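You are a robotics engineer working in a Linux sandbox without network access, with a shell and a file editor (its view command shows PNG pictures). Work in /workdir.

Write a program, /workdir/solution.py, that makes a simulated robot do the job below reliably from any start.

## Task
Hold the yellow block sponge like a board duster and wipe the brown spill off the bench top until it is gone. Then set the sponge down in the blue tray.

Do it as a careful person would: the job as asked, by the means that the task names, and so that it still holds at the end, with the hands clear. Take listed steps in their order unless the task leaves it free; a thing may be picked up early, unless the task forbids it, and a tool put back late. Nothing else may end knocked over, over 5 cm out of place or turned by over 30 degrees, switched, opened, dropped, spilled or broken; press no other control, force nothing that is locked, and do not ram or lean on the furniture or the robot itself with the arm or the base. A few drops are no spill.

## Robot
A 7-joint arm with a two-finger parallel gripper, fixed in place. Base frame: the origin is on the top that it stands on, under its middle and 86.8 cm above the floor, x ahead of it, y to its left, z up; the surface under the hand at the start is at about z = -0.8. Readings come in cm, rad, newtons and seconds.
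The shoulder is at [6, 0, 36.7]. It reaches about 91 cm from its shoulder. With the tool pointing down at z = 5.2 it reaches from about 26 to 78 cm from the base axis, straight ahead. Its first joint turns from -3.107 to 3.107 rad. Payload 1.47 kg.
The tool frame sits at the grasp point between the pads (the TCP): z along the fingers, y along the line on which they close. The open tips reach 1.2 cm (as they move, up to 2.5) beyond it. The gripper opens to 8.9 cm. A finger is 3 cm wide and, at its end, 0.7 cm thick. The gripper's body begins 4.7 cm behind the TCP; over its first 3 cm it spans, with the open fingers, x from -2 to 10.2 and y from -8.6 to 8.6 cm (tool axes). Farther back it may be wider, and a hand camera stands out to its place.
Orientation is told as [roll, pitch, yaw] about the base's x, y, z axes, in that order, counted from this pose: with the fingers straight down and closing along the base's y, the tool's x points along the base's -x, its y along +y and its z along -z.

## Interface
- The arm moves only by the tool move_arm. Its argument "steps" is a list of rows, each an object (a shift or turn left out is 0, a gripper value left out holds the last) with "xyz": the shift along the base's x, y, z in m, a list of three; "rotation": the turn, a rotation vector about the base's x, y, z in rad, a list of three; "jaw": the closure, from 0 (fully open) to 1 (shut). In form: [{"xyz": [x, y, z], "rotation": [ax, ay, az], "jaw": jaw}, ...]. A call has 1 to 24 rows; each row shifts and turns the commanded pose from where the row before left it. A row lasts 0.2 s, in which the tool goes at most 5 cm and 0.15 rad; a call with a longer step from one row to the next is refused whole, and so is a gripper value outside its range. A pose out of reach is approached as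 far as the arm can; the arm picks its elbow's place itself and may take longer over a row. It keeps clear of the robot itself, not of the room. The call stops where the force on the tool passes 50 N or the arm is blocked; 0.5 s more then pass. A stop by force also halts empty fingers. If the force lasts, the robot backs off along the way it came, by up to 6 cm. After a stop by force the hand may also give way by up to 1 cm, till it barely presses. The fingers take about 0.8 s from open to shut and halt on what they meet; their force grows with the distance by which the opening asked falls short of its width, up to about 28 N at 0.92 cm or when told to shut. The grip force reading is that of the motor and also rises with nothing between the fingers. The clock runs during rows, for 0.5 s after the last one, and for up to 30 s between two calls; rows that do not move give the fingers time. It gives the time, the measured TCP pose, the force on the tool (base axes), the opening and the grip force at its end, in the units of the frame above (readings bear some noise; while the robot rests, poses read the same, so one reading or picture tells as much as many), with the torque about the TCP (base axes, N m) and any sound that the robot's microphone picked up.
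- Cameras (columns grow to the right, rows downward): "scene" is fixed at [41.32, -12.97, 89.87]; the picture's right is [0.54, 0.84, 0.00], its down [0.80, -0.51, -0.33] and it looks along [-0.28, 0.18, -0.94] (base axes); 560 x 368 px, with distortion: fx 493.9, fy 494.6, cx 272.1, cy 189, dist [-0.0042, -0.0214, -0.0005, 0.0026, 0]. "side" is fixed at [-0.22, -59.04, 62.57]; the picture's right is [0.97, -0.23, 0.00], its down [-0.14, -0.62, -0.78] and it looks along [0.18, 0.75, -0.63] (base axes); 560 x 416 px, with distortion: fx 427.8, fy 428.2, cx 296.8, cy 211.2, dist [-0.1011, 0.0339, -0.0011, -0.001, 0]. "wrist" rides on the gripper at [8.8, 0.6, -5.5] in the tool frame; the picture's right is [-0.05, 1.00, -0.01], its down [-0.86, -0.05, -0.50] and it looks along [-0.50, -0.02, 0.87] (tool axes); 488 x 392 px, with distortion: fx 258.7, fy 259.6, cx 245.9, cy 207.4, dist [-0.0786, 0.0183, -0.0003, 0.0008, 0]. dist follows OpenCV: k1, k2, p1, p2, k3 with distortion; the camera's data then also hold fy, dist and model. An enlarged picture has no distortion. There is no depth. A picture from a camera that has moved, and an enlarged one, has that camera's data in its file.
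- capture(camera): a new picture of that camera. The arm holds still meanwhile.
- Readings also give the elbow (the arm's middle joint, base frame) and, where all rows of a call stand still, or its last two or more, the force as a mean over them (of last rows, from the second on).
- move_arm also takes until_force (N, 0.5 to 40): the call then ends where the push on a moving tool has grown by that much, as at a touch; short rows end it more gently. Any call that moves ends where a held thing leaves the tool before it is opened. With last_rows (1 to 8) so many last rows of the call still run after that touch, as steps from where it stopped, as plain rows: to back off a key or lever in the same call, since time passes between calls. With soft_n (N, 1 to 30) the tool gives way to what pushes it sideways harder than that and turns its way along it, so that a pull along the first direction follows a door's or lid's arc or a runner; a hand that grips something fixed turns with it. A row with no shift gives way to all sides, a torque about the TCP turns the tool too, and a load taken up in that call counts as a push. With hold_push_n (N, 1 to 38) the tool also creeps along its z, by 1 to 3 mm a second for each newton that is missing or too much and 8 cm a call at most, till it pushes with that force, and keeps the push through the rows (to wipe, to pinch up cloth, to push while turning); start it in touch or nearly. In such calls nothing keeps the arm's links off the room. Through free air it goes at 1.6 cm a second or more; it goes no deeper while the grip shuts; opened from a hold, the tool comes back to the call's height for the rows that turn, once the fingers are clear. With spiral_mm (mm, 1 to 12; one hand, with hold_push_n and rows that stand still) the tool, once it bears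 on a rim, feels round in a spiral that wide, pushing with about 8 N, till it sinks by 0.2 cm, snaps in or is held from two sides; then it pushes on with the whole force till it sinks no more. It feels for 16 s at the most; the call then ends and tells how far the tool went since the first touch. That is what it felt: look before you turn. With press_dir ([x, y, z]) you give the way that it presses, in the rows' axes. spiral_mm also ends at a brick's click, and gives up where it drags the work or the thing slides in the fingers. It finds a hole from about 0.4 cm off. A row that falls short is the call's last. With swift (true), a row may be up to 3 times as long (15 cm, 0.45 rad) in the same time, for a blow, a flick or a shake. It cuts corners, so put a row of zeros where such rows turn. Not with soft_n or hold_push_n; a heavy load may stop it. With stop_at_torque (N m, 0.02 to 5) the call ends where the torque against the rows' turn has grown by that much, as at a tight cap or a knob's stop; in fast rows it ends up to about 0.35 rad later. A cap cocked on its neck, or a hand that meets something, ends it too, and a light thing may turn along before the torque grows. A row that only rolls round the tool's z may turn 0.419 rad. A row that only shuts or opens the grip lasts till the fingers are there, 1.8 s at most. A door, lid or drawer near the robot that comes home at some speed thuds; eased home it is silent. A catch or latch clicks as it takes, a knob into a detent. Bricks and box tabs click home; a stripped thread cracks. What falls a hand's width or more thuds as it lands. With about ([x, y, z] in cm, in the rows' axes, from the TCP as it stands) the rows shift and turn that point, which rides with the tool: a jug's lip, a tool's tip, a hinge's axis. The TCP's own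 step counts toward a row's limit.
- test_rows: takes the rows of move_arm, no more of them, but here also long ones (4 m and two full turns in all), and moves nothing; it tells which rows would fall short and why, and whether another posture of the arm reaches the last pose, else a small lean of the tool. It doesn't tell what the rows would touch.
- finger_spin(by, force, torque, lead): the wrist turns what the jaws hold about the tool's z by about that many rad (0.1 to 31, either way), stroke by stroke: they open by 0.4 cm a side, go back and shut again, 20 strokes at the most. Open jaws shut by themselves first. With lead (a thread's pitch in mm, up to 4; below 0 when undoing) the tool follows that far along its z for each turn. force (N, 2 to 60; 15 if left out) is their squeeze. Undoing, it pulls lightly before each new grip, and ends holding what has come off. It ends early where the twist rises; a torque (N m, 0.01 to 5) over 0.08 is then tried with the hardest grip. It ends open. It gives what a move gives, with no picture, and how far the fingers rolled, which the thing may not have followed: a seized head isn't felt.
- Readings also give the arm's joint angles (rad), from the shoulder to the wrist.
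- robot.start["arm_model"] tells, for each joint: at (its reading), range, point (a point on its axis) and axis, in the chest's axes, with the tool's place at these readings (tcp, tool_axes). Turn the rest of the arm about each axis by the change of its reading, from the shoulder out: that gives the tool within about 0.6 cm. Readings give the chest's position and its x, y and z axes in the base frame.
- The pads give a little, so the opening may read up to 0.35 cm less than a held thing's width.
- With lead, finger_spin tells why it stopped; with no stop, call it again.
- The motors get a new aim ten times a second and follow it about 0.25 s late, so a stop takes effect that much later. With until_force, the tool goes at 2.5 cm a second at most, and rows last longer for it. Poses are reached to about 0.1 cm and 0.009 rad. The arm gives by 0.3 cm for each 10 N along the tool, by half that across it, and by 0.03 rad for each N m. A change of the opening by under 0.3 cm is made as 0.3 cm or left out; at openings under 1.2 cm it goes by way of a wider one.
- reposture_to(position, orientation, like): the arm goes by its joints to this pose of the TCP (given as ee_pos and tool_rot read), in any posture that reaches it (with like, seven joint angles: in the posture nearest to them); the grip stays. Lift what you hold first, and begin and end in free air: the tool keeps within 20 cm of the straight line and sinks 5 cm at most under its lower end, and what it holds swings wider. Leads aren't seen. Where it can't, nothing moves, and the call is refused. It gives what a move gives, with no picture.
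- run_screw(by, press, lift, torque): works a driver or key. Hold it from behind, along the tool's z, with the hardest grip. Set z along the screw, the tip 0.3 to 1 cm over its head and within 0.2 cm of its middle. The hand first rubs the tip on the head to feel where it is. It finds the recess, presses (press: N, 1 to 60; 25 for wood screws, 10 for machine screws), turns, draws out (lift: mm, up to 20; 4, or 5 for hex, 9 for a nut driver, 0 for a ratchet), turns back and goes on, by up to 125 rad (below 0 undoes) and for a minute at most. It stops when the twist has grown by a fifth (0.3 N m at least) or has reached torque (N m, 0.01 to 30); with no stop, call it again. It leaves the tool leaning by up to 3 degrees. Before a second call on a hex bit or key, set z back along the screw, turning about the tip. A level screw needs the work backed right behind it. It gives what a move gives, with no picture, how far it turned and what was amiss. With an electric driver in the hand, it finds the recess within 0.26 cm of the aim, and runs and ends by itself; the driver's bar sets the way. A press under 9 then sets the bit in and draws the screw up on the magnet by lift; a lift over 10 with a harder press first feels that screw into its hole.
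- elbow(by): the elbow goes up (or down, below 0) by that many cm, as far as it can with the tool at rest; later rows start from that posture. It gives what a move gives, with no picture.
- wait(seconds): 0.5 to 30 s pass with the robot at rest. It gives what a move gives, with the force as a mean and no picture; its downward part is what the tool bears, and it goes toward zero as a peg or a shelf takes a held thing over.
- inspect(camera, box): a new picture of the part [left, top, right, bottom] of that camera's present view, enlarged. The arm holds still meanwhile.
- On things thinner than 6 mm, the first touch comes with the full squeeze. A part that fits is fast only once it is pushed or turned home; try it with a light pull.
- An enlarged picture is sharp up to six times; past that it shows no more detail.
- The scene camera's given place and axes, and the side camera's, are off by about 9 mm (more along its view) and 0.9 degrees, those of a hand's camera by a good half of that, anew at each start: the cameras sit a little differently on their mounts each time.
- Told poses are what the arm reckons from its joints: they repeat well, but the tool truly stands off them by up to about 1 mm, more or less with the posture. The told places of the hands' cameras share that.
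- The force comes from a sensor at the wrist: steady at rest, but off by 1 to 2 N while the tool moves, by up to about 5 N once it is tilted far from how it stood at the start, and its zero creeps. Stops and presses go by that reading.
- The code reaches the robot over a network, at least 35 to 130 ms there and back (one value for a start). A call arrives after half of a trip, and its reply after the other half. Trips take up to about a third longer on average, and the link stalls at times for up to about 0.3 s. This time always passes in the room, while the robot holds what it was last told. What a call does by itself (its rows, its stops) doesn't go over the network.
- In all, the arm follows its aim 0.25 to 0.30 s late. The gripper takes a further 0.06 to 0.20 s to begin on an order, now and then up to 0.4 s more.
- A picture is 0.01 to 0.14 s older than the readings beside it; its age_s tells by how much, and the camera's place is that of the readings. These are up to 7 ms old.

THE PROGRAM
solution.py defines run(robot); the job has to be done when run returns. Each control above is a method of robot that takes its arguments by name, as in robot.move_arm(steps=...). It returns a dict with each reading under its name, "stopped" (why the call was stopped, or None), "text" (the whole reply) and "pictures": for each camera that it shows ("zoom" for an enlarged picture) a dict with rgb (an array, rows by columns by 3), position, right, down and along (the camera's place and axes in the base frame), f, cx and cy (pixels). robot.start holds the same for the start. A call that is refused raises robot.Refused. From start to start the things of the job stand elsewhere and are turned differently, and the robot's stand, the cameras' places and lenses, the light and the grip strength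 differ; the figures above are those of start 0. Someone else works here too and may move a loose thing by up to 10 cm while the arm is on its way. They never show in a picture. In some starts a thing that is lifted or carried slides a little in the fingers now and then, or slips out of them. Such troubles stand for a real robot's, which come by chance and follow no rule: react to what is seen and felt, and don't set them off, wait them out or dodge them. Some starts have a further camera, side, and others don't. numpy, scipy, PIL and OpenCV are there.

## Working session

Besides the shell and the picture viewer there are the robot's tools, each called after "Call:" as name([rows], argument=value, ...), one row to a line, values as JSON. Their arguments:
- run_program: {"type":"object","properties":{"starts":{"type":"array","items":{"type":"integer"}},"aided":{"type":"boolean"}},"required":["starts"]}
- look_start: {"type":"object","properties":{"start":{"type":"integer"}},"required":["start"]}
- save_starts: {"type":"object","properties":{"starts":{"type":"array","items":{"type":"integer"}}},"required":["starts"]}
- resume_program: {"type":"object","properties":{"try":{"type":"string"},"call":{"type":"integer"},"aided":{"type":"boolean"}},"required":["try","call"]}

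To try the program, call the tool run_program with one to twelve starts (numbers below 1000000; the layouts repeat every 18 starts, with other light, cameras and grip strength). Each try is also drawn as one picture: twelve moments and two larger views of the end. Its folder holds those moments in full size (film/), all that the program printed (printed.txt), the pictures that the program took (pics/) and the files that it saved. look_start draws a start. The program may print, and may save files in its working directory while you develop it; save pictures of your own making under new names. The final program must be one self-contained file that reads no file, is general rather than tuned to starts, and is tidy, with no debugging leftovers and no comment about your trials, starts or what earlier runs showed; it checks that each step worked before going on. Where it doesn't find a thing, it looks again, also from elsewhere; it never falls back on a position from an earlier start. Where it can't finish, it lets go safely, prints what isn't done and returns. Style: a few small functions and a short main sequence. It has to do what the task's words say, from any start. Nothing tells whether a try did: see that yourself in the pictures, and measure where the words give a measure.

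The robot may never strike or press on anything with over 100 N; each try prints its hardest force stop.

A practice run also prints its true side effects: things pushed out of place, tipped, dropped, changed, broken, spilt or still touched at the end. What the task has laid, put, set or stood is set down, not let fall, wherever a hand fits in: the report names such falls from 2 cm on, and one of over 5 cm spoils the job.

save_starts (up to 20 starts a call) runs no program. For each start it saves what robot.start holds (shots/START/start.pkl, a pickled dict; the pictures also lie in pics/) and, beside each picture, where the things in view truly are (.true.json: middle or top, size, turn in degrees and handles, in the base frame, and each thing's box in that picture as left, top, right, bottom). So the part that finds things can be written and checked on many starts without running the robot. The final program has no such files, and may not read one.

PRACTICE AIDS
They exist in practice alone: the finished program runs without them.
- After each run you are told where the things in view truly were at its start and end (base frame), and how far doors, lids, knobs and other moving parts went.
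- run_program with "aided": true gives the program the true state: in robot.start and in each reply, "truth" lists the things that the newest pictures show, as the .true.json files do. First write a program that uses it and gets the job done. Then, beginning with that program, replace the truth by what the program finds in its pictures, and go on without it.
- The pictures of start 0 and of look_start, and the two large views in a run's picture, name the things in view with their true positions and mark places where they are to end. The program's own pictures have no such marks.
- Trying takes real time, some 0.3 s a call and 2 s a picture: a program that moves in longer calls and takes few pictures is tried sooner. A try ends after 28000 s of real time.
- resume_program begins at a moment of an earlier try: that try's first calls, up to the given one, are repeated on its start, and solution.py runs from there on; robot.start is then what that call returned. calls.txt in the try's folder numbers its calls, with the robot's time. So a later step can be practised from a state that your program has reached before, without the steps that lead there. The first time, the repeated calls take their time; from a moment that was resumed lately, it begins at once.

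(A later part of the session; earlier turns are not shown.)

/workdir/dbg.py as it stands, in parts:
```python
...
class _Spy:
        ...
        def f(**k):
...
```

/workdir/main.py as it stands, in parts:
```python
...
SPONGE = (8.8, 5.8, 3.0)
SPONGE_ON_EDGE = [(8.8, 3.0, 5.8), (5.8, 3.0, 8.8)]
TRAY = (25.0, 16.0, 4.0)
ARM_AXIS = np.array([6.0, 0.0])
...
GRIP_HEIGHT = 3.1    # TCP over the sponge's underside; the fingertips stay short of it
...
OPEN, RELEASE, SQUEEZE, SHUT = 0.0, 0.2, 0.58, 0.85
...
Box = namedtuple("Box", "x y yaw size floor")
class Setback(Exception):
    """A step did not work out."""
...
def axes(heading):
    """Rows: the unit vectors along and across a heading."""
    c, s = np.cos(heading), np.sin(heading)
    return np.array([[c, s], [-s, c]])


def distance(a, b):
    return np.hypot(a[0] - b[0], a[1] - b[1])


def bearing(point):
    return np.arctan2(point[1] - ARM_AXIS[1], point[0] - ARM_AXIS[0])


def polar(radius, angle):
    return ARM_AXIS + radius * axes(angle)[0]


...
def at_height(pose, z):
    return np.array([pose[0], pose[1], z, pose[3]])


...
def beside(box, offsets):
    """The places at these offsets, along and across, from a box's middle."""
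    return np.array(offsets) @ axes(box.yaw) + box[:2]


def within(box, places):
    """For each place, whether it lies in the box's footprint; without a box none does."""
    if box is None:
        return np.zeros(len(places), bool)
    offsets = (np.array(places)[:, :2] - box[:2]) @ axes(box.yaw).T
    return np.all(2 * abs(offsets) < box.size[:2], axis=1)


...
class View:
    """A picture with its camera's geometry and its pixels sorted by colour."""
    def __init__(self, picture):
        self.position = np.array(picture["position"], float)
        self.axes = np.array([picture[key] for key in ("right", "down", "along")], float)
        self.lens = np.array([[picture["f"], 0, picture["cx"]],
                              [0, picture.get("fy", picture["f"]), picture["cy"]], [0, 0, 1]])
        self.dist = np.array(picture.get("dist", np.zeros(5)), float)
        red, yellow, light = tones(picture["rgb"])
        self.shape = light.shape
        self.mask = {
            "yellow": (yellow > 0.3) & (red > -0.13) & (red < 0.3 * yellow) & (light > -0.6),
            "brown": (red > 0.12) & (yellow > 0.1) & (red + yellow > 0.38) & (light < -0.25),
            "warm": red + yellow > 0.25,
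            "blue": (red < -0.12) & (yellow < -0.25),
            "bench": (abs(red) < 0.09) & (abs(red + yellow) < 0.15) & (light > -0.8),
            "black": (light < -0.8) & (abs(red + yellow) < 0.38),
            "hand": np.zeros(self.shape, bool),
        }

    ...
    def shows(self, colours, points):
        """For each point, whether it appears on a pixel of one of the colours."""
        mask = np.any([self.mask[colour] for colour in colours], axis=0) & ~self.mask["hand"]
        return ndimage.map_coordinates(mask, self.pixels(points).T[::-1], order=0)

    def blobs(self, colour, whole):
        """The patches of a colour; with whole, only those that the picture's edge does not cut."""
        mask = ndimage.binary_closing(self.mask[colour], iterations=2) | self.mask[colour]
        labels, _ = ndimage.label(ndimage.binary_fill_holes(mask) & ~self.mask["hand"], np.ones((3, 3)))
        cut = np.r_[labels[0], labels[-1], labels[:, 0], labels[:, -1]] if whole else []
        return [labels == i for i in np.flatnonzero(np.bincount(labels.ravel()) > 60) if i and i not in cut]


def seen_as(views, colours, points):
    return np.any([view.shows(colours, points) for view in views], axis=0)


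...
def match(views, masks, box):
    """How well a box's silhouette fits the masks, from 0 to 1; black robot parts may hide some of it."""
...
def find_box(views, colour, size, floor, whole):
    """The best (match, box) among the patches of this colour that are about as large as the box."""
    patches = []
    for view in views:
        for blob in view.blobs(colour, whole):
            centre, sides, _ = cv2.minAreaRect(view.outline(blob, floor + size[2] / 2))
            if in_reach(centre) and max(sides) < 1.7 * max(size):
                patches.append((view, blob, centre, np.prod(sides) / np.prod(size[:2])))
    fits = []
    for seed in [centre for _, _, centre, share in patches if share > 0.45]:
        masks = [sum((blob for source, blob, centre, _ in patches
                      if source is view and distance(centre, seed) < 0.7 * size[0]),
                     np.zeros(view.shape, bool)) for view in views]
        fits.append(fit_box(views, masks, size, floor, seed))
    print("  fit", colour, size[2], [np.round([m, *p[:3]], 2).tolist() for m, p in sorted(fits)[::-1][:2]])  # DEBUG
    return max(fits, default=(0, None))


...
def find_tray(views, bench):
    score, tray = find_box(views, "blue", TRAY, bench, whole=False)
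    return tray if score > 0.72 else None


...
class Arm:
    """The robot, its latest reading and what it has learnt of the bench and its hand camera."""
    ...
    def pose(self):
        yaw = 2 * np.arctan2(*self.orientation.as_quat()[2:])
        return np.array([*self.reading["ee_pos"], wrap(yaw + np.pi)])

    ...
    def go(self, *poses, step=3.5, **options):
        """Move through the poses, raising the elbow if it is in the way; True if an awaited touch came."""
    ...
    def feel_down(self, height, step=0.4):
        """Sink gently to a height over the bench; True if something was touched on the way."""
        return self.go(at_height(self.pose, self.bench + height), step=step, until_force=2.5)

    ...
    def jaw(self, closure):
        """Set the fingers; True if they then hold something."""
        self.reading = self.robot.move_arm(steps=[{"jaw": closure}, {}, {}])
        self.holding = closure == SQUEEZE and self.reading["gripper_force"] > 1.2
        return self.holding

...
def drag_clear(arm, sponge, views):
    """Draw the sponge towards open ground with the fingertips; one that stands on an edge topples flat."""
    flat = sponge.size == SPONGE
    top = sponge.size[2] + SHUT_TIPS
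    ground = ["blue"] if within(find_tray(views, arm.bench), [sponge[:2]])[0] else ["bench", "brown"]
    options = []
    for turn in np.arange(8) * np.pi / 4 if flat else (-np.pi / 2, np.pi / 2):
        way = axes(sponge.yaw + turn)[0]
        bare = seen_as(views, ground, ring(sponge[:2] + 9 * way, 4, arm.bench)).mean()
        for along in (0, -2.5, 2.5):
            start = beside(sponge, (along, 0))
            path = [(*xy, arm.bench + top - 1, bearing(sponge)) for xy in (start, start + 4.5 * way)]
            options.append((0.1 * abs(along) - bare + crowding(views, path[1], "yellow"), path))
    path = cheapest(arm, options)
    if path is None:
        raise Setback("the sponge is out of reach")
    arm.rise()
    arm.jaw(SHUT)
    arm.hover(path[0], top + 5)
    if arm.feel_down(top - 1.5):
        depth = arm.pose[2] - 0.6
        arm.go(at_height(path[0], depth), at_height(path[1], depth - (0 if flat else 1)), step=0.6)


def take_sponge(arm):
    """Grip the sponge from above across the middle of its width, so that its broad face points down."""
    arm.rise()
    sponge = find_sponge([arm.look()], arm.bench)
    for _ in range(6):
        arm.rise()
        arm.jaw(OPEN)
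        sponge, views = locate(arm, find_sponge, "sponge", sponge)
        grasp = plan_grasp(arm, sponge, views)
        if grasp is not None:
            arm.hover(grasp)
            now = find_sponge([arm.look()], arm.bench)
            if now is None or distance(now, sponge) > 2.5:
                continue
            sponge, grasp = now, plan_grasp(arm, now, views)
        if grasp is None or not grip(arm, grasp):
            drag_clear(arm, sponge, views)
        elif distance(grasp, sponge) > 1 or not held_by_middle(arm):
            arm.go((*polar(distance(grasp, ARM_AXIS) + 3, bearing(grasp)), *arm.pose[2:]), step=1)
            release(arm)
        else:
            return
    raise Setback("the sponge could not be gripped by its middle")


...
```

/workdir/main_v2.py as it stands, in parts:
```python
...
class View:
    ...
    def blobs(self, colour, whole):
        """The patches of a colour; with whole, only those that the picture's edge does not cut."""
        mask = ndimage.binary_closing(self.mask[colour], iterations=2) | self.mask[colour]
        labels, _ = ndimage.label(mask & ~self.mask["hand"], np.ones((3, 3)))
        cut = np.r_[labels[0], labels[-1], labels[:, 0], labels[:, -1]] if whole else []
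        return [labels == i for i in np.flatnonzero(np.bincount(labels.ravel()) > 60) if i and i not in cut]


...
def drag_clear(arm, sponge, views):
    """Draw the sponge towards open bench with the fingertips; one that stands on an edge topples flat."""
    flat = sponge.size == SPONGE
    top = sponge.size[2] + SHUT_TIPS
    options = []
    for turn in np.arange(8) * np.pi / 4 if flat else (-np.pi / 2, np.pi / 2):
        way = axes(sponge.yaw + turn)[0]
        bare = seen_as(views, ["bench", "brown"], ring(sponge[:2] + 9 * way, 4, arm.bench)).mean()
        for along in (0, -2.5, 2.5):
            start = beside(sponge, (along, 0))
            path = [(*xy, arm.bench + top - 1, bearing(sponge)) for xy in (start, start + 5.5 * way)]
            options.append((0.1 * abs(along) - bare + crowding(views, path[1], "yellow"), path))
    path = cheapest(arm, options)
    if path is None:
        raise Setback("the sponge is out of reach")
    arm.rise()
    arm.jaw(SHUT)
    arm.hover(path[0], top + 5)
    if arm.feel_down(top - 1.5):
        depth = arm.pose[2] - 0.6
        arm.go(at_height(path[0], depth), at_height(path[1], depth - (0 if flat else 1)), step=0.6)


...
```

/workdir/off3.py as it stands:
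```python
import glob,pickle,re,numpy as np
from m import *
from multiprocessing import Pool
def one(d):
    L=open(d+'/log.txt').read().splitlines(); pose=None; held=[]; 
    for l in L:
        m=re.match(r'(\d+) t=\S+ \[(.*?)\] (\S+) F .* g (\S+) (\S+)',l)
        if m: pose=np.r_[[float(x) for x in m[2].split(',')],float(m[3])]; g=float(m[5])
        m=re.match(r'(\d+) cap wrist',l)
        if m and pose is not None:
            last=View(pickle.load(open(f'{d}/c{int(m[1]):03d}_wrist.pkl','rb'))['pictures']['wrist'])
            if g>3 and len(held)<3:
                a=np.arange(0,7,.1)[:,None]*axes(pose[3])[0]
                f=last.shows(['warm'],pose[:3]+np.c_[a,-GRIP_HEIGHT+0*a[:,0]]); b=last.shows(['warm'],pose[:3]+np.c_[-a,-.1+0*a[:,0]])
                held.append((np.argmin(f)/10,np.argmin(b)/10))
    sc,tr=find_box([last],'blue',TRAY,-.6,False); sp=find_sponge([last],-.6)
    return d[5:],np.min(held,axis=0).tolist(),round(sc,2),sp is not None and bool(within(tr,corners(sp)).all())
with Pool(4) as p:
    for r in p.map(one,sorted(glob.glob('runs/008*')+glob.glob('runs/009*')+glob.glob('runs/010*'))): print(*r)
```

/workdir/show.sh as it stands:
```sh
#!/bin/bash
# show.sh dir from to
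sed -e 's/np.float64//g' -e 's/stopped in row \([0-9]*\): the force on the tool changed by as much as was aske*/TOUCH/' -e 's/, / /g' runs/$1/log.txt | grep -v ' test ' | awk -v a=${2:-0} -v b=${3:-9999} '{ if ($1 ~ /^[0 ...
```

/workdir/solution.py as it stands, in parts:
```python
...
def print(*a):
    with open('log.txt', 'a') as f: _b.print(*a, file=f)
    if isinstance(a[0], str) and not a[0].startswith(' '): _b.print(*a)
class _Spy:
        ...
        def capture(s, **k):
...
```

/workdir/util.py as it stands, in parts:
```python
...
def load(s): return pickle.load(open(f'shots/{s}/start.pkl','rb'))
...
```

Call:
run_program(starts=[2,3,4,8,11,12,9], aided=true)

```text
start 2: the program ran to its end; ended at 455 s after 314 calls; force stops 0; side effects: none; picture: runs/018_start2/film.png
truly, at the start (base frame, cm): cleaning sponge middle [0.4, 31.7, 0.9]; blue strap tray top [28.8, 58.4, -0.2], turned 32.0 degrees; cleaner spray trigger middle [-8.2, 55.2, 17.4], turned to -0.0 degrees (shut 0.0, open 20.0); cleaner spray middle [-11.2, 55.9, 10.6], turned 168.0 degrees; proofer spray middle [-30.7, 43.5, 10.6], turned 91.0 degrees; dull buckle middle [-5.1, 67.5, 0.2], turned 142.0 degrees; suede brush middle [12.4, 18.5, 1.1], turned 146.0 degrees; dull buckle tray middle [-8.3, 71.9, 1.4], turned 159.0 degrees; dull buckle middle [-3.0, 73.1, 0.2], turned 179.0 degrees; dull buckle middle [-13.5, 70.7, 0.2], turned 137.0 degrees; strap tray middle [28.8, 58.4, 1.4], turned 32.0 degrees; dull buckle middle [-11.4, 76.3, 0.2], turned 171.0 degrees; blow station valve button middle [-32.7, 22.8, 5.4], slid to -0.0 (shut 0.0, open 0.5)
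truly, at the end (base frame, cm): cleaning sponge middle [25.0, 39.6, 1.3]; blue strap tray top [27.1, 39.2, -0.2], turned 39.0 degrees; strap tray middle [27.1, 39.2, 1.4], turned 39.0 degrees; suede brush middle [12.4, 18.5, 1.1], turned 146.0 degrees; cleaner spray trigger middle [-8.2, 55.2, 17.4], turned to -0.0 degrees (shut 0.0, open 20.0)
truly, parts that move: cleaner spray trigger turns from 0 (shut) to 20 (open) degrees: -0 at the start, -0 to -0 on the way, -0 at the end; blow station valve button slides from 0 (shut) to 5 (open) mm: -0 at the start, -0 to -0 on the way, -0 at the end; buckle finisher power switch turns from 0 (shut) to 90 (open) degrees: -0 at the start, -0 to -0 on the way, -0 at the end; buckle finisher timer dial turns from 0 (shut) to 180 (open) degrees: -0 at the start, -0 to -0 on the way, -0 at the end; buckle finisher lid turns from 0 (shut) to 100 (open) degrees: -0 at the start, -0 to -0 on the way, -0 at the end; buckle finisher start button slides from 0 (shut) to 5 (open) mm: -0 at the start, -0 to -0 on the way, -0 at the end; proofer spray trigger turns from 0 (shut) to 20 (open) degrees: -0 at the start, -0 to -0 on the way, -0 at the end
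STAGED wall 34
Setback: the sponge could not be gripped by its middle
Setback: the sponge could not be gripped by its middle
Setback: there is no clear way to wipe the spill
Setback: there is no clear way to wipe the spill
Setback: there is no clear way to wipe the spill
Setback: there is no clear way to wipe the spill
Setback: there is no clear way to wipe the spill
Setback: there is no clear way to wipe the spill
Not done: wiping up the spill and setting the sponge down in the tray.

start 3: the program ran to its end; ended at 375 s after 232 calls; force stops 0; side effects: none; picture: runs/018_start3/film.png
truly, at the start (base frame, cm): cleaning sponge middle [6.8, 30.8, 1.3]; blue strap tray top [39.8, 57.0, 0.2], turned 169.0 degrees; cleaner spray trigger middle [-3.5, 44.8, 17.8], turned to -0.0 degrees (shut 0.0, open 20.0); cleaner spray middle [-6.5, 43.9, 11.0], turned -165.0 degrees; proofer spray trigger middle [-25.7, 34.1, 17.8], turned to -0.0 degrees (shut 0.0, open 20.0); proofer spray middle [-27.3, 36.8, 11.0], turned 120.0 degrees; dull buckle middle [3.5, 66.3, 0.6], turned 80.0 degrees; dull buckle middle [9.4, 67.0, 0.6], turned 117.0 degrees; dull buckle tray middle [5.9, 71.1, 1.8], turned 97.0 degrees; dull buckle middle [2.4, 75.2, 0.6], turned 74.0 degrees; dull buckle middle [8.4, 75.9, 0.6], turned 108.0 degrees; blow station valve button middle [-26.2, 21.7, 5.8], slid to -0.0 (shut 0.0, open 0.5)
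truly, at the end (base frame, cm): cleaning sponge middle [29.9, 52.4, 1.7]; blue strap tray top [29.3, 52.3, 0.2], turned 173.0 degrees; strap tray middle [29.3, 52.3, 1.8], turned 173.0 degrees; buckle finisher power switch middle [29.7, 76.9, 5.3], turned to -0.0 degrees (shut 0.0, open 90.0); cleaner spray trigger middle [-3.5, 44.8, 17.8], turned to -0.0 degrees (shut 0.0, open 20.0); dull buckle middle [9.4, 67.0, 0.6], turned 117.0 degrees; buckle finisher timer dial middle [35.2, 83.2, 5.3], turned to -0.0 degrees (shut 0.0, open 180.0); dull buckle middle [3.5, 66.3, 0.6], turned 80.0 degrees; dull buckle tray middle [5.9, 71.1, 1.8], turned 97.0 degrees; suede brush middle [17.7, 23.5, 1.5], turned 134.0 degrees; dull buckle middle [8.4, 75.9, 0.6], turned 108.0 degrees; cleaner spray middle [-6.5, 43.9, 11.0], turned -165.0 degrees; buckle finisher lid middle [25.4, 94.0, 17.6], turned to -0.0 degrees (shut 0.0, open 100.0)
truly, parts that move: cleaner spray trigger turns from 0 (shut) to 20 (open) degrees: -0 at the start, -0 to -0 on the way, -0 at the end; proofer spray trigger turns from 0 (shut) to 20 (open) degrees: -0 at the start, -0 to -0 on the way, -0 at the end; blow station valve button slides from 0 (shut) to 5 (open) mm: -0 at the start, -0 to -0 on the way, -0 at the end; buckle finisher power switch turns from 0 (shut) to 90 (open) degrees: -0 at the start, -0 to -0 on the way, -0 at the end; buckle finisher timer dial turns from 0 (shut) to 180 (open) degrees: -0 at the start, -0 to -0 on the way, -0 at the end; buckle finisher lid turns from 0 (shut) to 100 (open) degrees: -0 at the start, -0 to -0 on the way, -0 at the end; buckle finisher start button slides from 0 (shut) to 5 (open) mm: -0 at the start, -0 to -0 on the way, -0 at the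 end
STAGED rim 40
Setback: the sponge could not be gripped by its middle
Done: the spill is gone. The sponge lies in the tray.

start 4: the program ran to its end; ended at 321 s after 220 calls; force stops 0; side effects: none; picture: runs/018_start4/film.png
truly, at the start (base frame, cm): cleaning sponge middle [3.1, 34.6, 1.1]; blue strap tray top [41.0, 58.0, 0.0], turned -95.0 degrees; suede brush middle [16.5, 26.2, 1.3], turned 119.0 degrees; strap tray middle [41.0, 58.0, 1.6], turned -95.0 degrees
truly, at the end (base frame, cm): cleaning sponge middle [26.4, 41.6, 1.5]; blue strap tray top [24.2, 37.2, 0.0], turned -98.0 degrees; strap tray middle [24.2, 37.2, 1.6], turned -98.0 degrees; suede brush middle [14.0, 23.8, 1.3], turned 139.0 degrees
truly, parts that move: buckle finisher power switch turns from 0 (shut) to 90 (open) degrees: -0 at the start, -0 to -0 on the way, -0 at the end; cleaner spray trigger turns from 0 (shut) to 20 (open) degrees: -0 at the start, -0 to -0 on the way, -0 at the end; buckle finisher timer dial turns from 0 (shut) to 180 (open) degrees: -0 at the start, -0 to -0 on the way, -0 at the end; proofer spray trigger turns from 0 (shut) to 20 (open) degrees: -0 at the start, -0 to -0 on the way, -0 at the end; blow station valve button slides from 0 (shut) to 5 (open) mm: -0 at the start, -0 to -0 on the way, -0 at the end; buckle finisher lid turns from 0 (shut) to 100 (open) degrees: -0 at the start, -0 to -0 on the way, -0 at the end; buckle finisher start button slides from 0 (shut) to 5 (open) mm: -0 at the start, -0 to -0 on the way, -0 at the end
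STAGED corner 35
Setback: the sponge could not be gripped by its middle
Setback: there is no clear way to wipe the spill
Setback: there is no clear way to wipe the spill
Setback: there is no clear way to wipe the spill
Setback: there is no clear way to wipe the spill
Setback: there is no clear way to wipe the spill
Setback: there is no clear way to wipe the spill
Setback: there is no clear way to wipe the spill
Not done: wiping up the spill and setting the sponge down in the tray.

start 8: the program ran to its end; ended at 126 s after 92 calls; force stops 0; side effects: none; picture: runs/018_start8/film.png
truly, at the start (base frame, cm): cleaning sponge middle [0.2, 32.3, 1.0]; blue strap tray top [38.0, 55.3, -0.1], turned -128.0 degrees; suede brush middle [19.3, 19.4, 1.2], turned 139.0 degrees; strap tray middle [38.0, 55.3, 1.5], turned -128.0 degrees
truly, at the end (base frame, cm): cleaning sponge middle [38.0, 55.1, 1.4]; blue strap tray top [38.0, 55.3, -0.1], turned -128.0 degrees; strap tray middle [38.0, 55.3, 1.5], turned -128.0 degrees; insole middle [52.0, 73.6, -0.2], turned 166.0 degrees; buckle finisher power switch middle [21.4, 79.1, 5.0], turned to -0.0 degrees (shut 0.0, open 90.0); buckle finisher timer dial middle [26.6, 85.7, 5.0], turned to -0.0 degrees (shut 0.0, open 180.0)
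truly, parts that move: cleaner spray trigger turns from 0 (shut) to 20 (open) degrees: -0 at the start, -0 to -0 on the way, -0 at the end; proofer spray trigger turns from 0 (shut) to 20 (open) degrees: -0 at the start, -0 to -0 on the way, -0 at the end; blow station valve button slides from 0 (shut) to 5 (open) mm: -0 at the start, -0 to -0 on the way, -0 at the end; buckle finisher power switch turns from 0 (shut) to 90 (open) degrees: -0 at the start, -0 to -0 on the way, -0 at the end; buckle finisher timer dial turns from 0 (shut) to 180 (open) degrees: -0 at the start, -0 to -0 on the way, -0 at the end; buckle finisher lid turns from 0 (shut) to 100 (open) degrees: -0 at the start, -0 to -0 on the way, -0 at the end; buckle finisher start button slides from 0 (shut) to 5 (open) mm: -0 at the start, -0 to -0 on the way, -0 at the end
SHIFT ends
Done: the spill is gone. The sponge lies in the tray.

start 11: the program ran to its end; ended at 142 s after 92 calls; force stops 0; side effects: none; picture: runs/018_start11/film.png
truly, at the start (base frame, cm): cleaning sponge middle [0.8, 34.4, 0.8]; blue strap tray top [28.0, 60.7, -0.3], turned 50.0 degrees; suede brush middle [19.9, 26.5, 1.0], turned 168.0 degrees; strap tray middle [28.0, 60.7, 1.3], turned 50.0 degrees
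truly, at the end (base frame, cm): cleaning sponge middle [28.1, 60.6, 1.2]; blue strap tray top [28.1, 60.7, -0.3], turned 50.0 degrees; strap tray middle [28.1, 60.7, 1.3], turned 50.0 degrees; buckle finisher power switch middle [24.0, 80.2, 4.8], turned to -0.0 degrees (shut 0.0, open 90.0); buckle finisher timer dial middle [29.6, 86.6, 4.8], turned to -0.0 degrees (shut 0.0, open 180.0); buckle finisher lid middle [20.0, 97.4, 17.1], turned to -0.0 degrees (shut 0.0, open 100.0); dull buckle middle [1.0, 69.8, 0.1], turned 155.0 degrees; insole middle [55.2, 73.2, -0.4], turned -173.0 degrees; dull buckle middle [1.8, 75.7, 0.1], turned -168.0 degrees; buckle finisher start button middle [36.2, 95.2, 3.1], slid to -0.0 (shut 0.0, open 0.5); dull buckle tray middle [-3.1, 73.4, 1.3], turned 172.0 degrees; suede brush middle [19.9, 26.5, 1.0], turned 168.0 degrees
truly, parts that move: buckle finisher power switch turns from 0 (shut) to 90 (open) degrees: -0 at the start, -0 to -0 on the way, -0 at the end; cleaner spray trigger turns from 0 (shut) to 20 (open) degrees: -0 at the start, -0 to -0 on the way, -0 at the end; proofer spray trigger turns from 0 (shut) to 20 (open) degrees: -0 at the start, -0 to -0 on the way, -0 at the end; blow station valve button slides from 0 (shut) to 5 (open) mm: -0 at the start, -0 to -0 on the way, -0 at the end; buckle finisher timer dial turns from 0 (shut) to 180 (open) degrees: -0 at the start, -0 to -0 on the way, -0 at the end; buckle finisher lid turns from 0 (shut) to 100 (open) degrees: -0 at the start, -0 to -0 on the way, -0 at the end; buckle finisher start button slides from 0 (shut) to 5 (open) mm: -0 at the start, -0 to -0 on the way, -0 at the end
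SHIFT ends
Done: the spill is gone. The sponge lies in the tray.

start 12: the program ran to its end; ended at 130 s after 89 calls; force stops 0; side effects: none; picture: runs/018_start12/film.png
truly, at the start (base frame, cm): cleaning sponge middle [2.7, 34.9, 0.5]; blue strap tray top [45.1, 49.8, -0.6], turned 44.0 degrees; suede brush middle [22.4, 16.4, 0.7], turned 140.0 degrees; strap tray middle [45.1, 49.8, 1.0], turned 44.0 degrees
truly, at the end (base frame, cm): cleaning sponge middle [44.3, 49.3, 0.9]; blue strap tray top [44.7, 49.4, -0.6], turned 44.0 degrees; strap tray middle [44.7, 49.4, 1.0], turned 44.0 degrees; insole middle [56.8, 71.4, -0.7], turned 145.0 degrees; buckle finisher power switch middle [27.0, 80.2, 4.5], turned to -0.0 degrees (shut 0.0, open 90.0)
truly, parts that move: cleaner spray trigger turns from 0 (shut) to 20 (open) degrees: -0 at the start, -0 to -0 on the way, -0 at the end; buckle finisher power switch turns from 0 (shut) to 90 (open) degrees: -0 at the start, -0 to -0 on the way, -0 at the end; proofer spray trigger turns from 0 (shut) to 20 (open) degrees: -0 at the start, -0 to -0 on the way, -0 at the end; blow station valve button slides from 0 (shut) to 5 (open) mm: -0 at the start, -0 to -0 on the way, -0 at the end; buckle finisher timer dial turns from 0 (shut) to 180 (open) degrees: -0 at the start, -0 to -0 on the way, -0 at the end
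SHIFT ends
Done: the spill is gone. The sponge lies in the tray.

start 9: the program ran to its end; ended at 132 s after 89 calls; force stops 0; side effects: none; picture: runs/018_start9/film.png
truly, at the start (base frame, cm): cleaning sponge middle [8.3, 32.7, 1.2]; blue strap tray top [35.9, 59.2, 0.0], turned -86.0 degrees; proofer spray trigger middle [-14.7, 46.0, 17.7], turned to -0.0 degrees (shut 0.0, open 20.0); cleaner spray trigger middle [2.7, 50.6, 17.7], turned to -0.0 degrees (shut 0.0, open 20.0); proofer spray middle [-14.9, 49.0, 10.9], turned 93.0 degrees; cleaner spray middle [2.2, 53.6, 10.9], turned 98.0 degrees; suede brush middle [23.6, 24.3, 1.3], turned 144.0 degrees; dull buckle middle [10.1, 69.9, 0.5], turned 141.0 degrees; dull buckle middle [1.8, 73.4, 0.5], turned 135.0 degrees; polishing cloth middle [-2.8, 7.6, -0.3], its own corners [[11.6, 7.6, -0.3], [-2.3, 21.7, -0.2], [-16.5, 7.8, -0.3], [-2.7, -6.3, -0.2]], 100% lying open; dull buckle tray middle [7.1, 74.4, 1.6], turned 158.0 degrees; dull buckle middle [12.4, 75.5, 0.5], turned 178.0 degrees; dull buckle middle [4.0, 78.9, 0.5], turned 169.0 degrees
truly, at the end (base frame, cm): cleaning sponge middle [35.9, 58.9, 1.6]; blue strap tray top [35.9, 59.2, 0.0], turned -86.0 degrees; buckle finisher power switch middle [39.6, 73.6, 5.1], turned to -0.0 degrees (shut 0.0, open 90.0); strap tray middle [35.9, 59.2, 1.6], turned -86.0 degrees; buckle finisher lid middle [38.7, 91.2, 17.4], turned to -0.0 degrees (shut 0.0, open 100.0); cleaner spray trigger middle [2.7, 50.6, 17.7], turned to -0.0 degrees (shut 0.0, open 20.0); cleaner spray middle [2.2, 53.6, 10.9], turned 98.0 degrees; dull buckle middle [10.1, 69.9, 0.5], turned 141.0 degrees; dull buckle middle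 [12.4, 75.5, 0.5], turned 178.0 degrees; insole middle [67.6, 59.7, -0.1], turned 139.0 degrees; dull buckle tray middle [7.1, 74.4, 1.6], turned 158.0 degrees
truly, parts that move: proofer spray trigger turns from 0 (shut) to 20 (open) degrees: -0 at the start, -0 to -0 on the way, -0 at the end; cleaner spray trigger turns from 0 (shut) to 20 (open) degrees: -0 at the start, -0 to -0 on the way, -0 at the end; buckle finisher power switch turns from 0 (shut) to 90 (open) degrees: -0 at the start, -0 to -0 on the way, -0 at the end; blow station valve button slides from 0 (shut) to 5 (open) mm: -0 at the start, -0 to -0 on the way, -0 at the end; buckle finisher lid turns from 0 (shut) to 100 (open) degrees: -0 at the start, -0 to -0 on the way, -0 at the end; buckle finisher timer dial turns from 0 (shut) to 180 (open) degrees: -0 at the start, -0 to -0 on the way, -0 at the end; buckle finisher start button slides from 0 (shut) to 5 (open) mm: -0 at the start, -0 to -0 on the way, -0 at the end
SHIFT ends
Done: the spill is gone. The sponge lies in the tray.
```

```bash
cd /workdir && ./show.sh 018_start3 30 41 | cut -c1-130; cat > exp.py <<'E'

def _now(arm):
    T = {t['name']: t for t in arm.robot.capture(camera='wrist')['truth']}
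    t = T['cleaning sponge']; c = np.array(t['corners']); e = max((c[1] - c[0], c[2] - c[1]), key=np.linalg.norm)
    tr = T['blue strap tray']; tray = Box(*tr['top'][:2], np.radians(tr['yaw']), TRAY, -0.6)
    off = (np.array(t['centre'][:2]) - tray[:2]) @ axes(tray.yaw).T
    return tray, off.round(1), t['centre'][2], t['top_z']

def run(robot):
    arm = Arm(robot); arm.bench = -0.6
    arm.jaw(OPEN)
    for across, put in ((2.2, 4.8), (2.2, 4.8), (1.9, 4.8), (2.4, 3.5), (2.2, 0)):
        tray, off, *_ = _now(arm)
        p = (*beside(tray, (off[0], across)), 0, tray.yaw)
        arm.go(at_height(p, 9)); arm.go(at_height(p, 6.4))
        t = arm.feel_down(GRIP_HEIGHT); a = arm.pose[2], arm.reading['force']
        t2 = arm.go(at_height(p, arm.bench + GRIP_HEIGHT), step=0.3, until_force=8); b = arm.pose[2], arm.reading['force']
        print('off', off, 'tcp', across, t, a, t2, b, _now(arm)[1:])
        arm.jaw(SQUEEZE); arm.holding = False; arm.go(at_height(p, 8))
        tray, off, z, top = _now(arm); print('   lifted', np.round(tray[:3], 2), off, z, top, arm.reading['gripper_force'])
        q = (*beside(tray, (0, put)), 0, tray.yaw)
        arm.go(at_height(q, 8), at_height(q, 6.3), step=1); arm.jaw(RELEASE); arm.go(at_height(q, 10))
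E
grep -v '# DEBUG' main.py | cat - exp.py > solution.py
```

```text
30 t=47.5 [41.07 63.83 28.92] -0.19 F [-0.4 0.1 0.2] g 3.92 7.1  e 51 pole 30 
31 t=49.3 [41.06 64.02 9.89] -0.19 F [-0.1 0.3 0.5] g 3.92 7.0  e 45 pole 32 
32 t=51.3 [41.1 63.97 7.36] -0.19 F [0.3 -0.1 1.9] g 3.92 7.4 u  e 44 pole 32 
33 t=52.9 [41.03 63.94 7.25] -0.19 F [-0.2 0.0 0.1] g 7.13 0.0  e 44 pole 32 
34 t=54.5 [41.07 63.9 9.67] -0.19 F [0.0 0.0 0.2] g 7.13 0.0  e 45 pole 32 
35 cap wrist [41.2 63.7 6.5] 8.3 [39.8 57.0 0.2] 169.0
  fit yellow 3.0 []
  fit yellow 5.8 []
  fit yellow 8.8 [[0.67 42.31 63.73 1.27]]
36 t=59.3 [40.99 63.91 2.72] -0.19 F [-0.3 -0.6 1.2] g 7.13 1.3 u TOUCH e 41 pole 33 
37 t=61.7 [41.07 63.96 2.82] -0.19 F [0.0 -0.2 0.4] g 8.87 0.1  e 41 pole 33 
38 t=62.7 [41.01 63.9 9.71] -0.19 F [-0.1 0.0 -0.1] g 8.87 0.1  e 46 pole 32 
39 cap wrist [41.0 62.2 3.2] 6.1 [39.9 57.0 0.2] 169.0
  fit yellow 3.0 [[0.62 40.11 62.59 0.1]]
  fit yellow 5.8 [[0.95 40.6 62.47 -0.18]]
  fit yellow 8.8 [[0.8 42.1 62.27 -0.21]]
40 t=64.8 [41.01 63.95 29.18] -0.19 F [-0.3 -0.4 0.3] g 8.87 0.0  e 51 pole 30 
STAGED rim 40
41 cap scene [41.0 62.2 3.2] 6.1 [39.9 57.0 0.2] 169.0
  spill []
```

Call:
resume_program(try="018_start2", call=34, aided=true)

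```text
start 2: the program crashed; ended at 63 s after 9 calls; force stops 0; side effects: sponge was laid on the spill, not wiped over it; picture: runs/019_start2/film.png
truly, at the start (base frame, cm): cleaning sponge middle [0.4, 31.7, 0.9]; blue strap tray top [28.8, 58.4, -0.2], turned 32.0 degrees; cleaner spray trigger middle [-8.2, 55.2, 17.4], turned to -0.0 degrees (shut 0.0, open 20.0); cleaner spray middle [-11.2, 55.9, 10.6], turned 168.0 degrees; proofer spray middle [-30.7, 43.5, 10.6], turned 91.0 degrees; dull buckle middle [-5.1, 67.5, 0.2], turned 142.0 degrees; suede brush middle [12.4, 18.5, 1.1], turned 146.0 degrees; dull buckle tray middle [-8.3, 71.9, 1.4], turned 159.0 degrees; dull buckle middle [-3.0, 73.1, 0.2], turned 179.0 degrees; dull buckle middle [-13.5, 70.7, 0.2], turned 137.0 degrees; strap tray middle [28.8, 58.4, 1.4], turned 32.0 degrees; dull buckle middle [-11.4, 76.3, 0.2], turned 171.0 degrees; blow station valve button middle [-32.7, 22.8, 5.4], slid to -0.0 (shut 0.0, open 0.5)
truly, at the end (base frame, cm): cleaning sponge middle [27.5, 60.1, 1.3]; blue strap tray top [30.0, 56.4, -0.2], turned 32.0 degrees; strap tray middle [30.0, 56.4, 1.4], turned 32.0 degrees; buckle finisher power switch middle [23.4, 77.7, 4.9], turned to -0.0 degrees (shut 0.0, open 90.0); buckle finisher timer dial middle [29.0, 84.0, 4.9], turned to -0.0 degrees (shut 0.0, open 180.0); insole middle [52.7, 69.7, -0.3], turned 164.0 degrees; buckle finisher start button middle [35.5, 92.7, 3.2], slid to -0.0 (shut 0.0, open 0.5); dull buckle middle [-3.0, 73.1, 0.2], turned 179.0 degrees; dull buckle middle [-5.1, 67.5, 0.2], turned 142.0 degrees; buckle finisher lid middle [19.3, 94.9, 17.2], turned to -0.0 degrees (shut 0.0, open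 100.0); cleaner spray trigger middle [-8.2, 55.2, 17.4], turned to -0.0 degrees (shut 0.0, open 20.0); dull buckle tray middle [-8.3, 71.9, 1.4], turned 159.0 degrees; cleaner spray middle [-11.2, 55.9, 10.6], turned 168.0 degrees; dull buckle middle [-11.4, 76.3, 0.2], turned 171.0 degrees; dull buckle middle [-13.5, 70.7, 0.2], turned 137.0 degrees; suede brush middle [12.4, 18.5, 1.1], turned 146.0 degrees
truly, parts that move: cleaner spray trigger turns from 0 (shut) to 20 (open) degrees: -0 at the start, -0 to -0 on the way, -0 at the end; blow station valve button slides from 0 (shut) to 5 (open) mm: -0 at the start, -0 to -0 on the way, -0 at the end; buckle finisher power switch turns from 0 (shut) to 90 (open) degrees: -0 at the start, -0 to -0 on the way, -0 at the end; buckle finisher timer dial turns from 0 (shut) to 180 (open) degrees: -0 at the start, -0 to -0 on the way, -0 at the end; buckle finisher lid turns from 0 (shut) to 100 (open) degrees: -0 at the start, -0 to -0 on the way, -0 at the end; buckle finisher start button slides from 0 (shut) to 5 (open) mm: -0 at the start, -0 to -0 on the way, -0 at the end
off [0.1 4.2] tcp 2.2 True (np.float64(3.81), [0.0, 0.6, 0.9]) True (np.float64(3.76), [0.9, 0.0, 1.2]) (array([0.1, 4.1]), 1.3, 2.9)
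Traceback (most recent call last):
  File "solution.py", line 675, in run
    arm.jaw(SQUEEZE); arm.holding = False; arm.go(at_height(p, 8))
                                           ~~~~~~^^^^^^^^^^^^^^^^^
  File "solution.py", line 319, in go
    raise Setback(f"the arm did not get through ({stopped})")
<run_path>.Setback: the arm did not get through (stopped in row 1: the held thing left the tool; the commanded pose is now the measured one)
```

```bash
cd /workdir && python - <<'E'
s=open('main.py').read()
def rep(a,b):
    global s
    assert s.count(a)==1,(s.count(a),a)
    s=s.replace(a,b)
rep('''    """Draw the sponge towards open ground with the fingertips; one that stands on an edge topples flat."""
''','''    """Draw the sponge towards open bench with the fingertips; one that stands on an edge topples flat."""
    if within(find_tray(views, arm.bench), [sponge[:2]])[0]:
        raise Setback("the sponge lies in the tray where the fingers cannot get round it")
''')
rep('''    ground = ["blue"] if within(find_tray(views, arm.bench), [sponge[:2]])[0] else ["bench", "brown"]
''','')
rep('seen_as(views, ground, ring','seen_as(views, ["bench", "brown"], ring')
rep('start + 4.5 * way','start + 5.5 * way')
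rep('''            arm.go((*polar(distance(grasp, ARM_AXIS) + 3, bearing(grasp)), *arm.pose[2:]), step=1)
''','''            outward = polar(distance(grasp, ARM_AXIS) + 3, bearing(grasp))
            arm.go((*outward, arm.pose[2] + 0.5, grasp[3]), step=1)
''')
open('main.py','w').write(s)
E
grep -v '# DEBUG' main.py | sed 's/    return max(fits, default=(0, None))/    return fits/' > m.py
cat > off5.py <<'E'
import glob,pickle,re,numpy as np,sys
import m
from m import *
from multiprocessing import Pool
fill=ndimage.binary_fill_holes
def one(f):
    r=pickle.load(open(f,'rb')); out=[]
    if 'truth' not in r: return []
    T={t['name']:t for t in r['truth']}; sp=T.get('cleaning sponge')
    (cam,p),=r['pictures'].items(); v=View(p)
    for mode in (0,1):
        ndimage.binary_fill_holes=fill if mode else (lambda x:x)
        for size in [SPONGE]+SPONGE_ON_EDGE:
            for sc,b in find_box([v],'yellow',size,-.6,True):
                true=sp is not None and distance(b,sp['centre'])<6
                if sp and sp['centre'][2]>2.2 and (true or cam!='wrist' or distance(b,sp['centre'])<22): continue
                near=min(r['truth'],key=lambda t:distance(b,t.get('centre') or t.get('top')))['name']
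                top=np.c_[beside(b,[(a*size[0]/4,c*size[1]/4) for a in (-1,0,1) for c in (-1,0,1)]),np.full(9,size[2]-.6)]
                out.append((mode,true,size[2],round(sc,2),round(v.shows(['yellow'],top).mean(),2),near,round(v.position[2]),f[5:]))
    return out
fs=sorted(glob.glob('runs/007*/c*.pkl')+glob.glob('runs/009*/c*.pkl')+glob.glob('runs/011_start[174]/c*.pkl')+glob.glob('runs/018_start[89]/c*.pkl')+glob.glob('runs/018_start1?/c*.pkl'))
with Pool(4) as p: R=sum(p.map(one,fs),[])
print(len(fs))
for mode in (0,1):
    for h in (3,5.8,8.8):
        print('fill',mode,'h',h,[(float(r[3]),float(r[4]),r[5][:12],r[7][:-4]) for r in sorted((r for r in R if r[0]==mode and not r[1] and r[2]==h),key=lambda r:-r[3])[:4]])
    t=np.array([r[3:5] for r in R if r[0]==mode and r[1] and r[2]==3 and 'wrist' in r[7] and r[3]>.6]); print('true wrist',len(t),np.sort(t[:,0])[:12],np.sort(t[:,1])[:12])
E
python off5.py
```

```text
620
fill 0 h 3 [(0.76, 0.89, 'proofer spra', '007_start1/c025_wrist'), (0.76, 0.78, 'cleaner spra', '007_start7/c025_wrist'), (0.76, 0.78, 'cleaner spra', '011_start7/c118_wrist'), (0.75, 0.78, 'proofer spra', '007_start1/c071_wrist')]
fill 0 h 5.8 [(0.74, 0.44, 'proofer spra', '007_start1/c025_wrist'), (0.74, 0.44, 'proofer spra', '007_start1/c027_wrist'), (0.74, 0.56, 'proofer spra', '007_start1/c049_wrist'), (0.74, 0.56, 'proofer spra', '007_start1/c071_wrist')]
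fill 0 h 8.8 [(0.73, 0.89, 'blue strap t', '011_start4/c043_scene'), (0.72, 1.0, 'blue strap t', '007_start4/c001_scene'), (0.72, 1.0, 'blue strap t', '007_start4/c005_scene'), (0.72, 1.0, 'blue strap t', '009_start4/c001_scene')]
true wrist 170 [0.62 0.64 0.66 0.66 0.67 0.67 0.75 0.77 0.78 0.78 0.79 0.81] [0.33 0.33 0.33 0.33 0.56 0.78 0.78 0.78 0.78 0.78 0.78 0.78]
fill 1 h 3 [(0.81, 0.56, 'cleaner spra', '007_start7/c007_scene'), (0.8, 0.56, 'blow station', '007_start7/c001_scene'), (0.8, 0.56, 'cleaner spra', '007_start7/c065_scene'), (0.8, 0.56, 'blow station', '011_start7/c001_scene')]
fill 1 h 5.8 [(0.74, 0.44, 'proofer spra', '007_start1/c025_wrist'), (0.74, 0.44, 'proofer spra', '007_start1/c027_wrist'), (0.74, 0.56, 'proofer spra', '007_start1/c049_wrist'), (0.74, 0.56, 'proofer spra', '007_start1/c071_wrist')]
fill 1 h 8.8 [(0.74, 0.11, 'blow station', '007_start7/c001_scene'), (0.74, 0.11, 'cleaner spra', '007_start7/c007_scene'), (0.74, 0.11, 'blow station', '011_start7/c001_scene'), (0.74, 0.11, 'cleaner spra', '011_start7/c010_scene')]
true wrist 170 [0.62 0.64 0.66 0.66 0.67 0.67 0.75 0.77 0.78 0.78 0.79 0.81] [0.33 0.33 0.33 0.33 0.56 0.78 0.78 0.78 0.78 0.78 0.78 0.78]
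```

```bash
cd /workdir && python - <<'E'
s=open('main.py').read()
def rep(a,b):
    global s
    assert s.count(a)==1,(s.count(a),a)
    s=s.replace(a,b)
rep('ndimage.label(ndimage.binary_fill_holes(mask) & ~','ndimage.label(mask & ~')
rep('"blue": (red < -0.12) & (yellow < -0.25),','"blue": ndimage.binary_fill_holes((red < -0.12) & (yellow < -0.25)),')
open('main.py','w').write(s)
import glob,re
close=[];hov=[]
for d in sorted(glob.glob('runs/008*')+glob.glob('runs/009*')+glob.glob('runs/010*')+glob.glob('runs/018_start[89]')+glob.glob('runs/018_start1?')+glob.glob('runs/011_start10')):
    L=open(d+'/log.txt').read().splitlines()
    for i,l in enumerate(L):
        m=re.match(r'  fit yellow 3.0 \[\[([\d.]+)',l)
        if m:
            nxt=[x for x in L[i+1:i+5] if x[0].isdigit()]
            if nxt and ' test ' in nxt[0]: close.append((float(m[1]),d[5:]))
print(len(close),sorted(close)[:10])
E
grep -v '# DEBUG' main.py > m.py; python off3.py | awk '{print $1,$(NF-1),$NF}' | xargs
```

```text
44 [(0.88, '009_start4'), (0.89, '010_start7007'), (0.89, '018_start12'), (0.91, '009_start4'), (0.91, '018_start11'), (0.92, '009_start2'), (0.92, '009_start4'), (0.92, '010_start7015'), (0.92, '011_start10'), (0.92, '018_start12')]
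008_start1017 0.94 True 008_start2026 0.99 True 008_start3035 0.96 True 008_start4044 0.98 True 008_start5054 0.99 True 008_start6063 0.97 True 009_start1 0.99 True 009_start2 0.99 True 009_start3 0.99 True 009_start4 0.96 True 010_start7000 0.99 True 010_start7001 0.98 True 010_start7002 0.95 True 010_start7007 0.96 True 010_start7015 0.96 True 010_start7016 0.99 True
```

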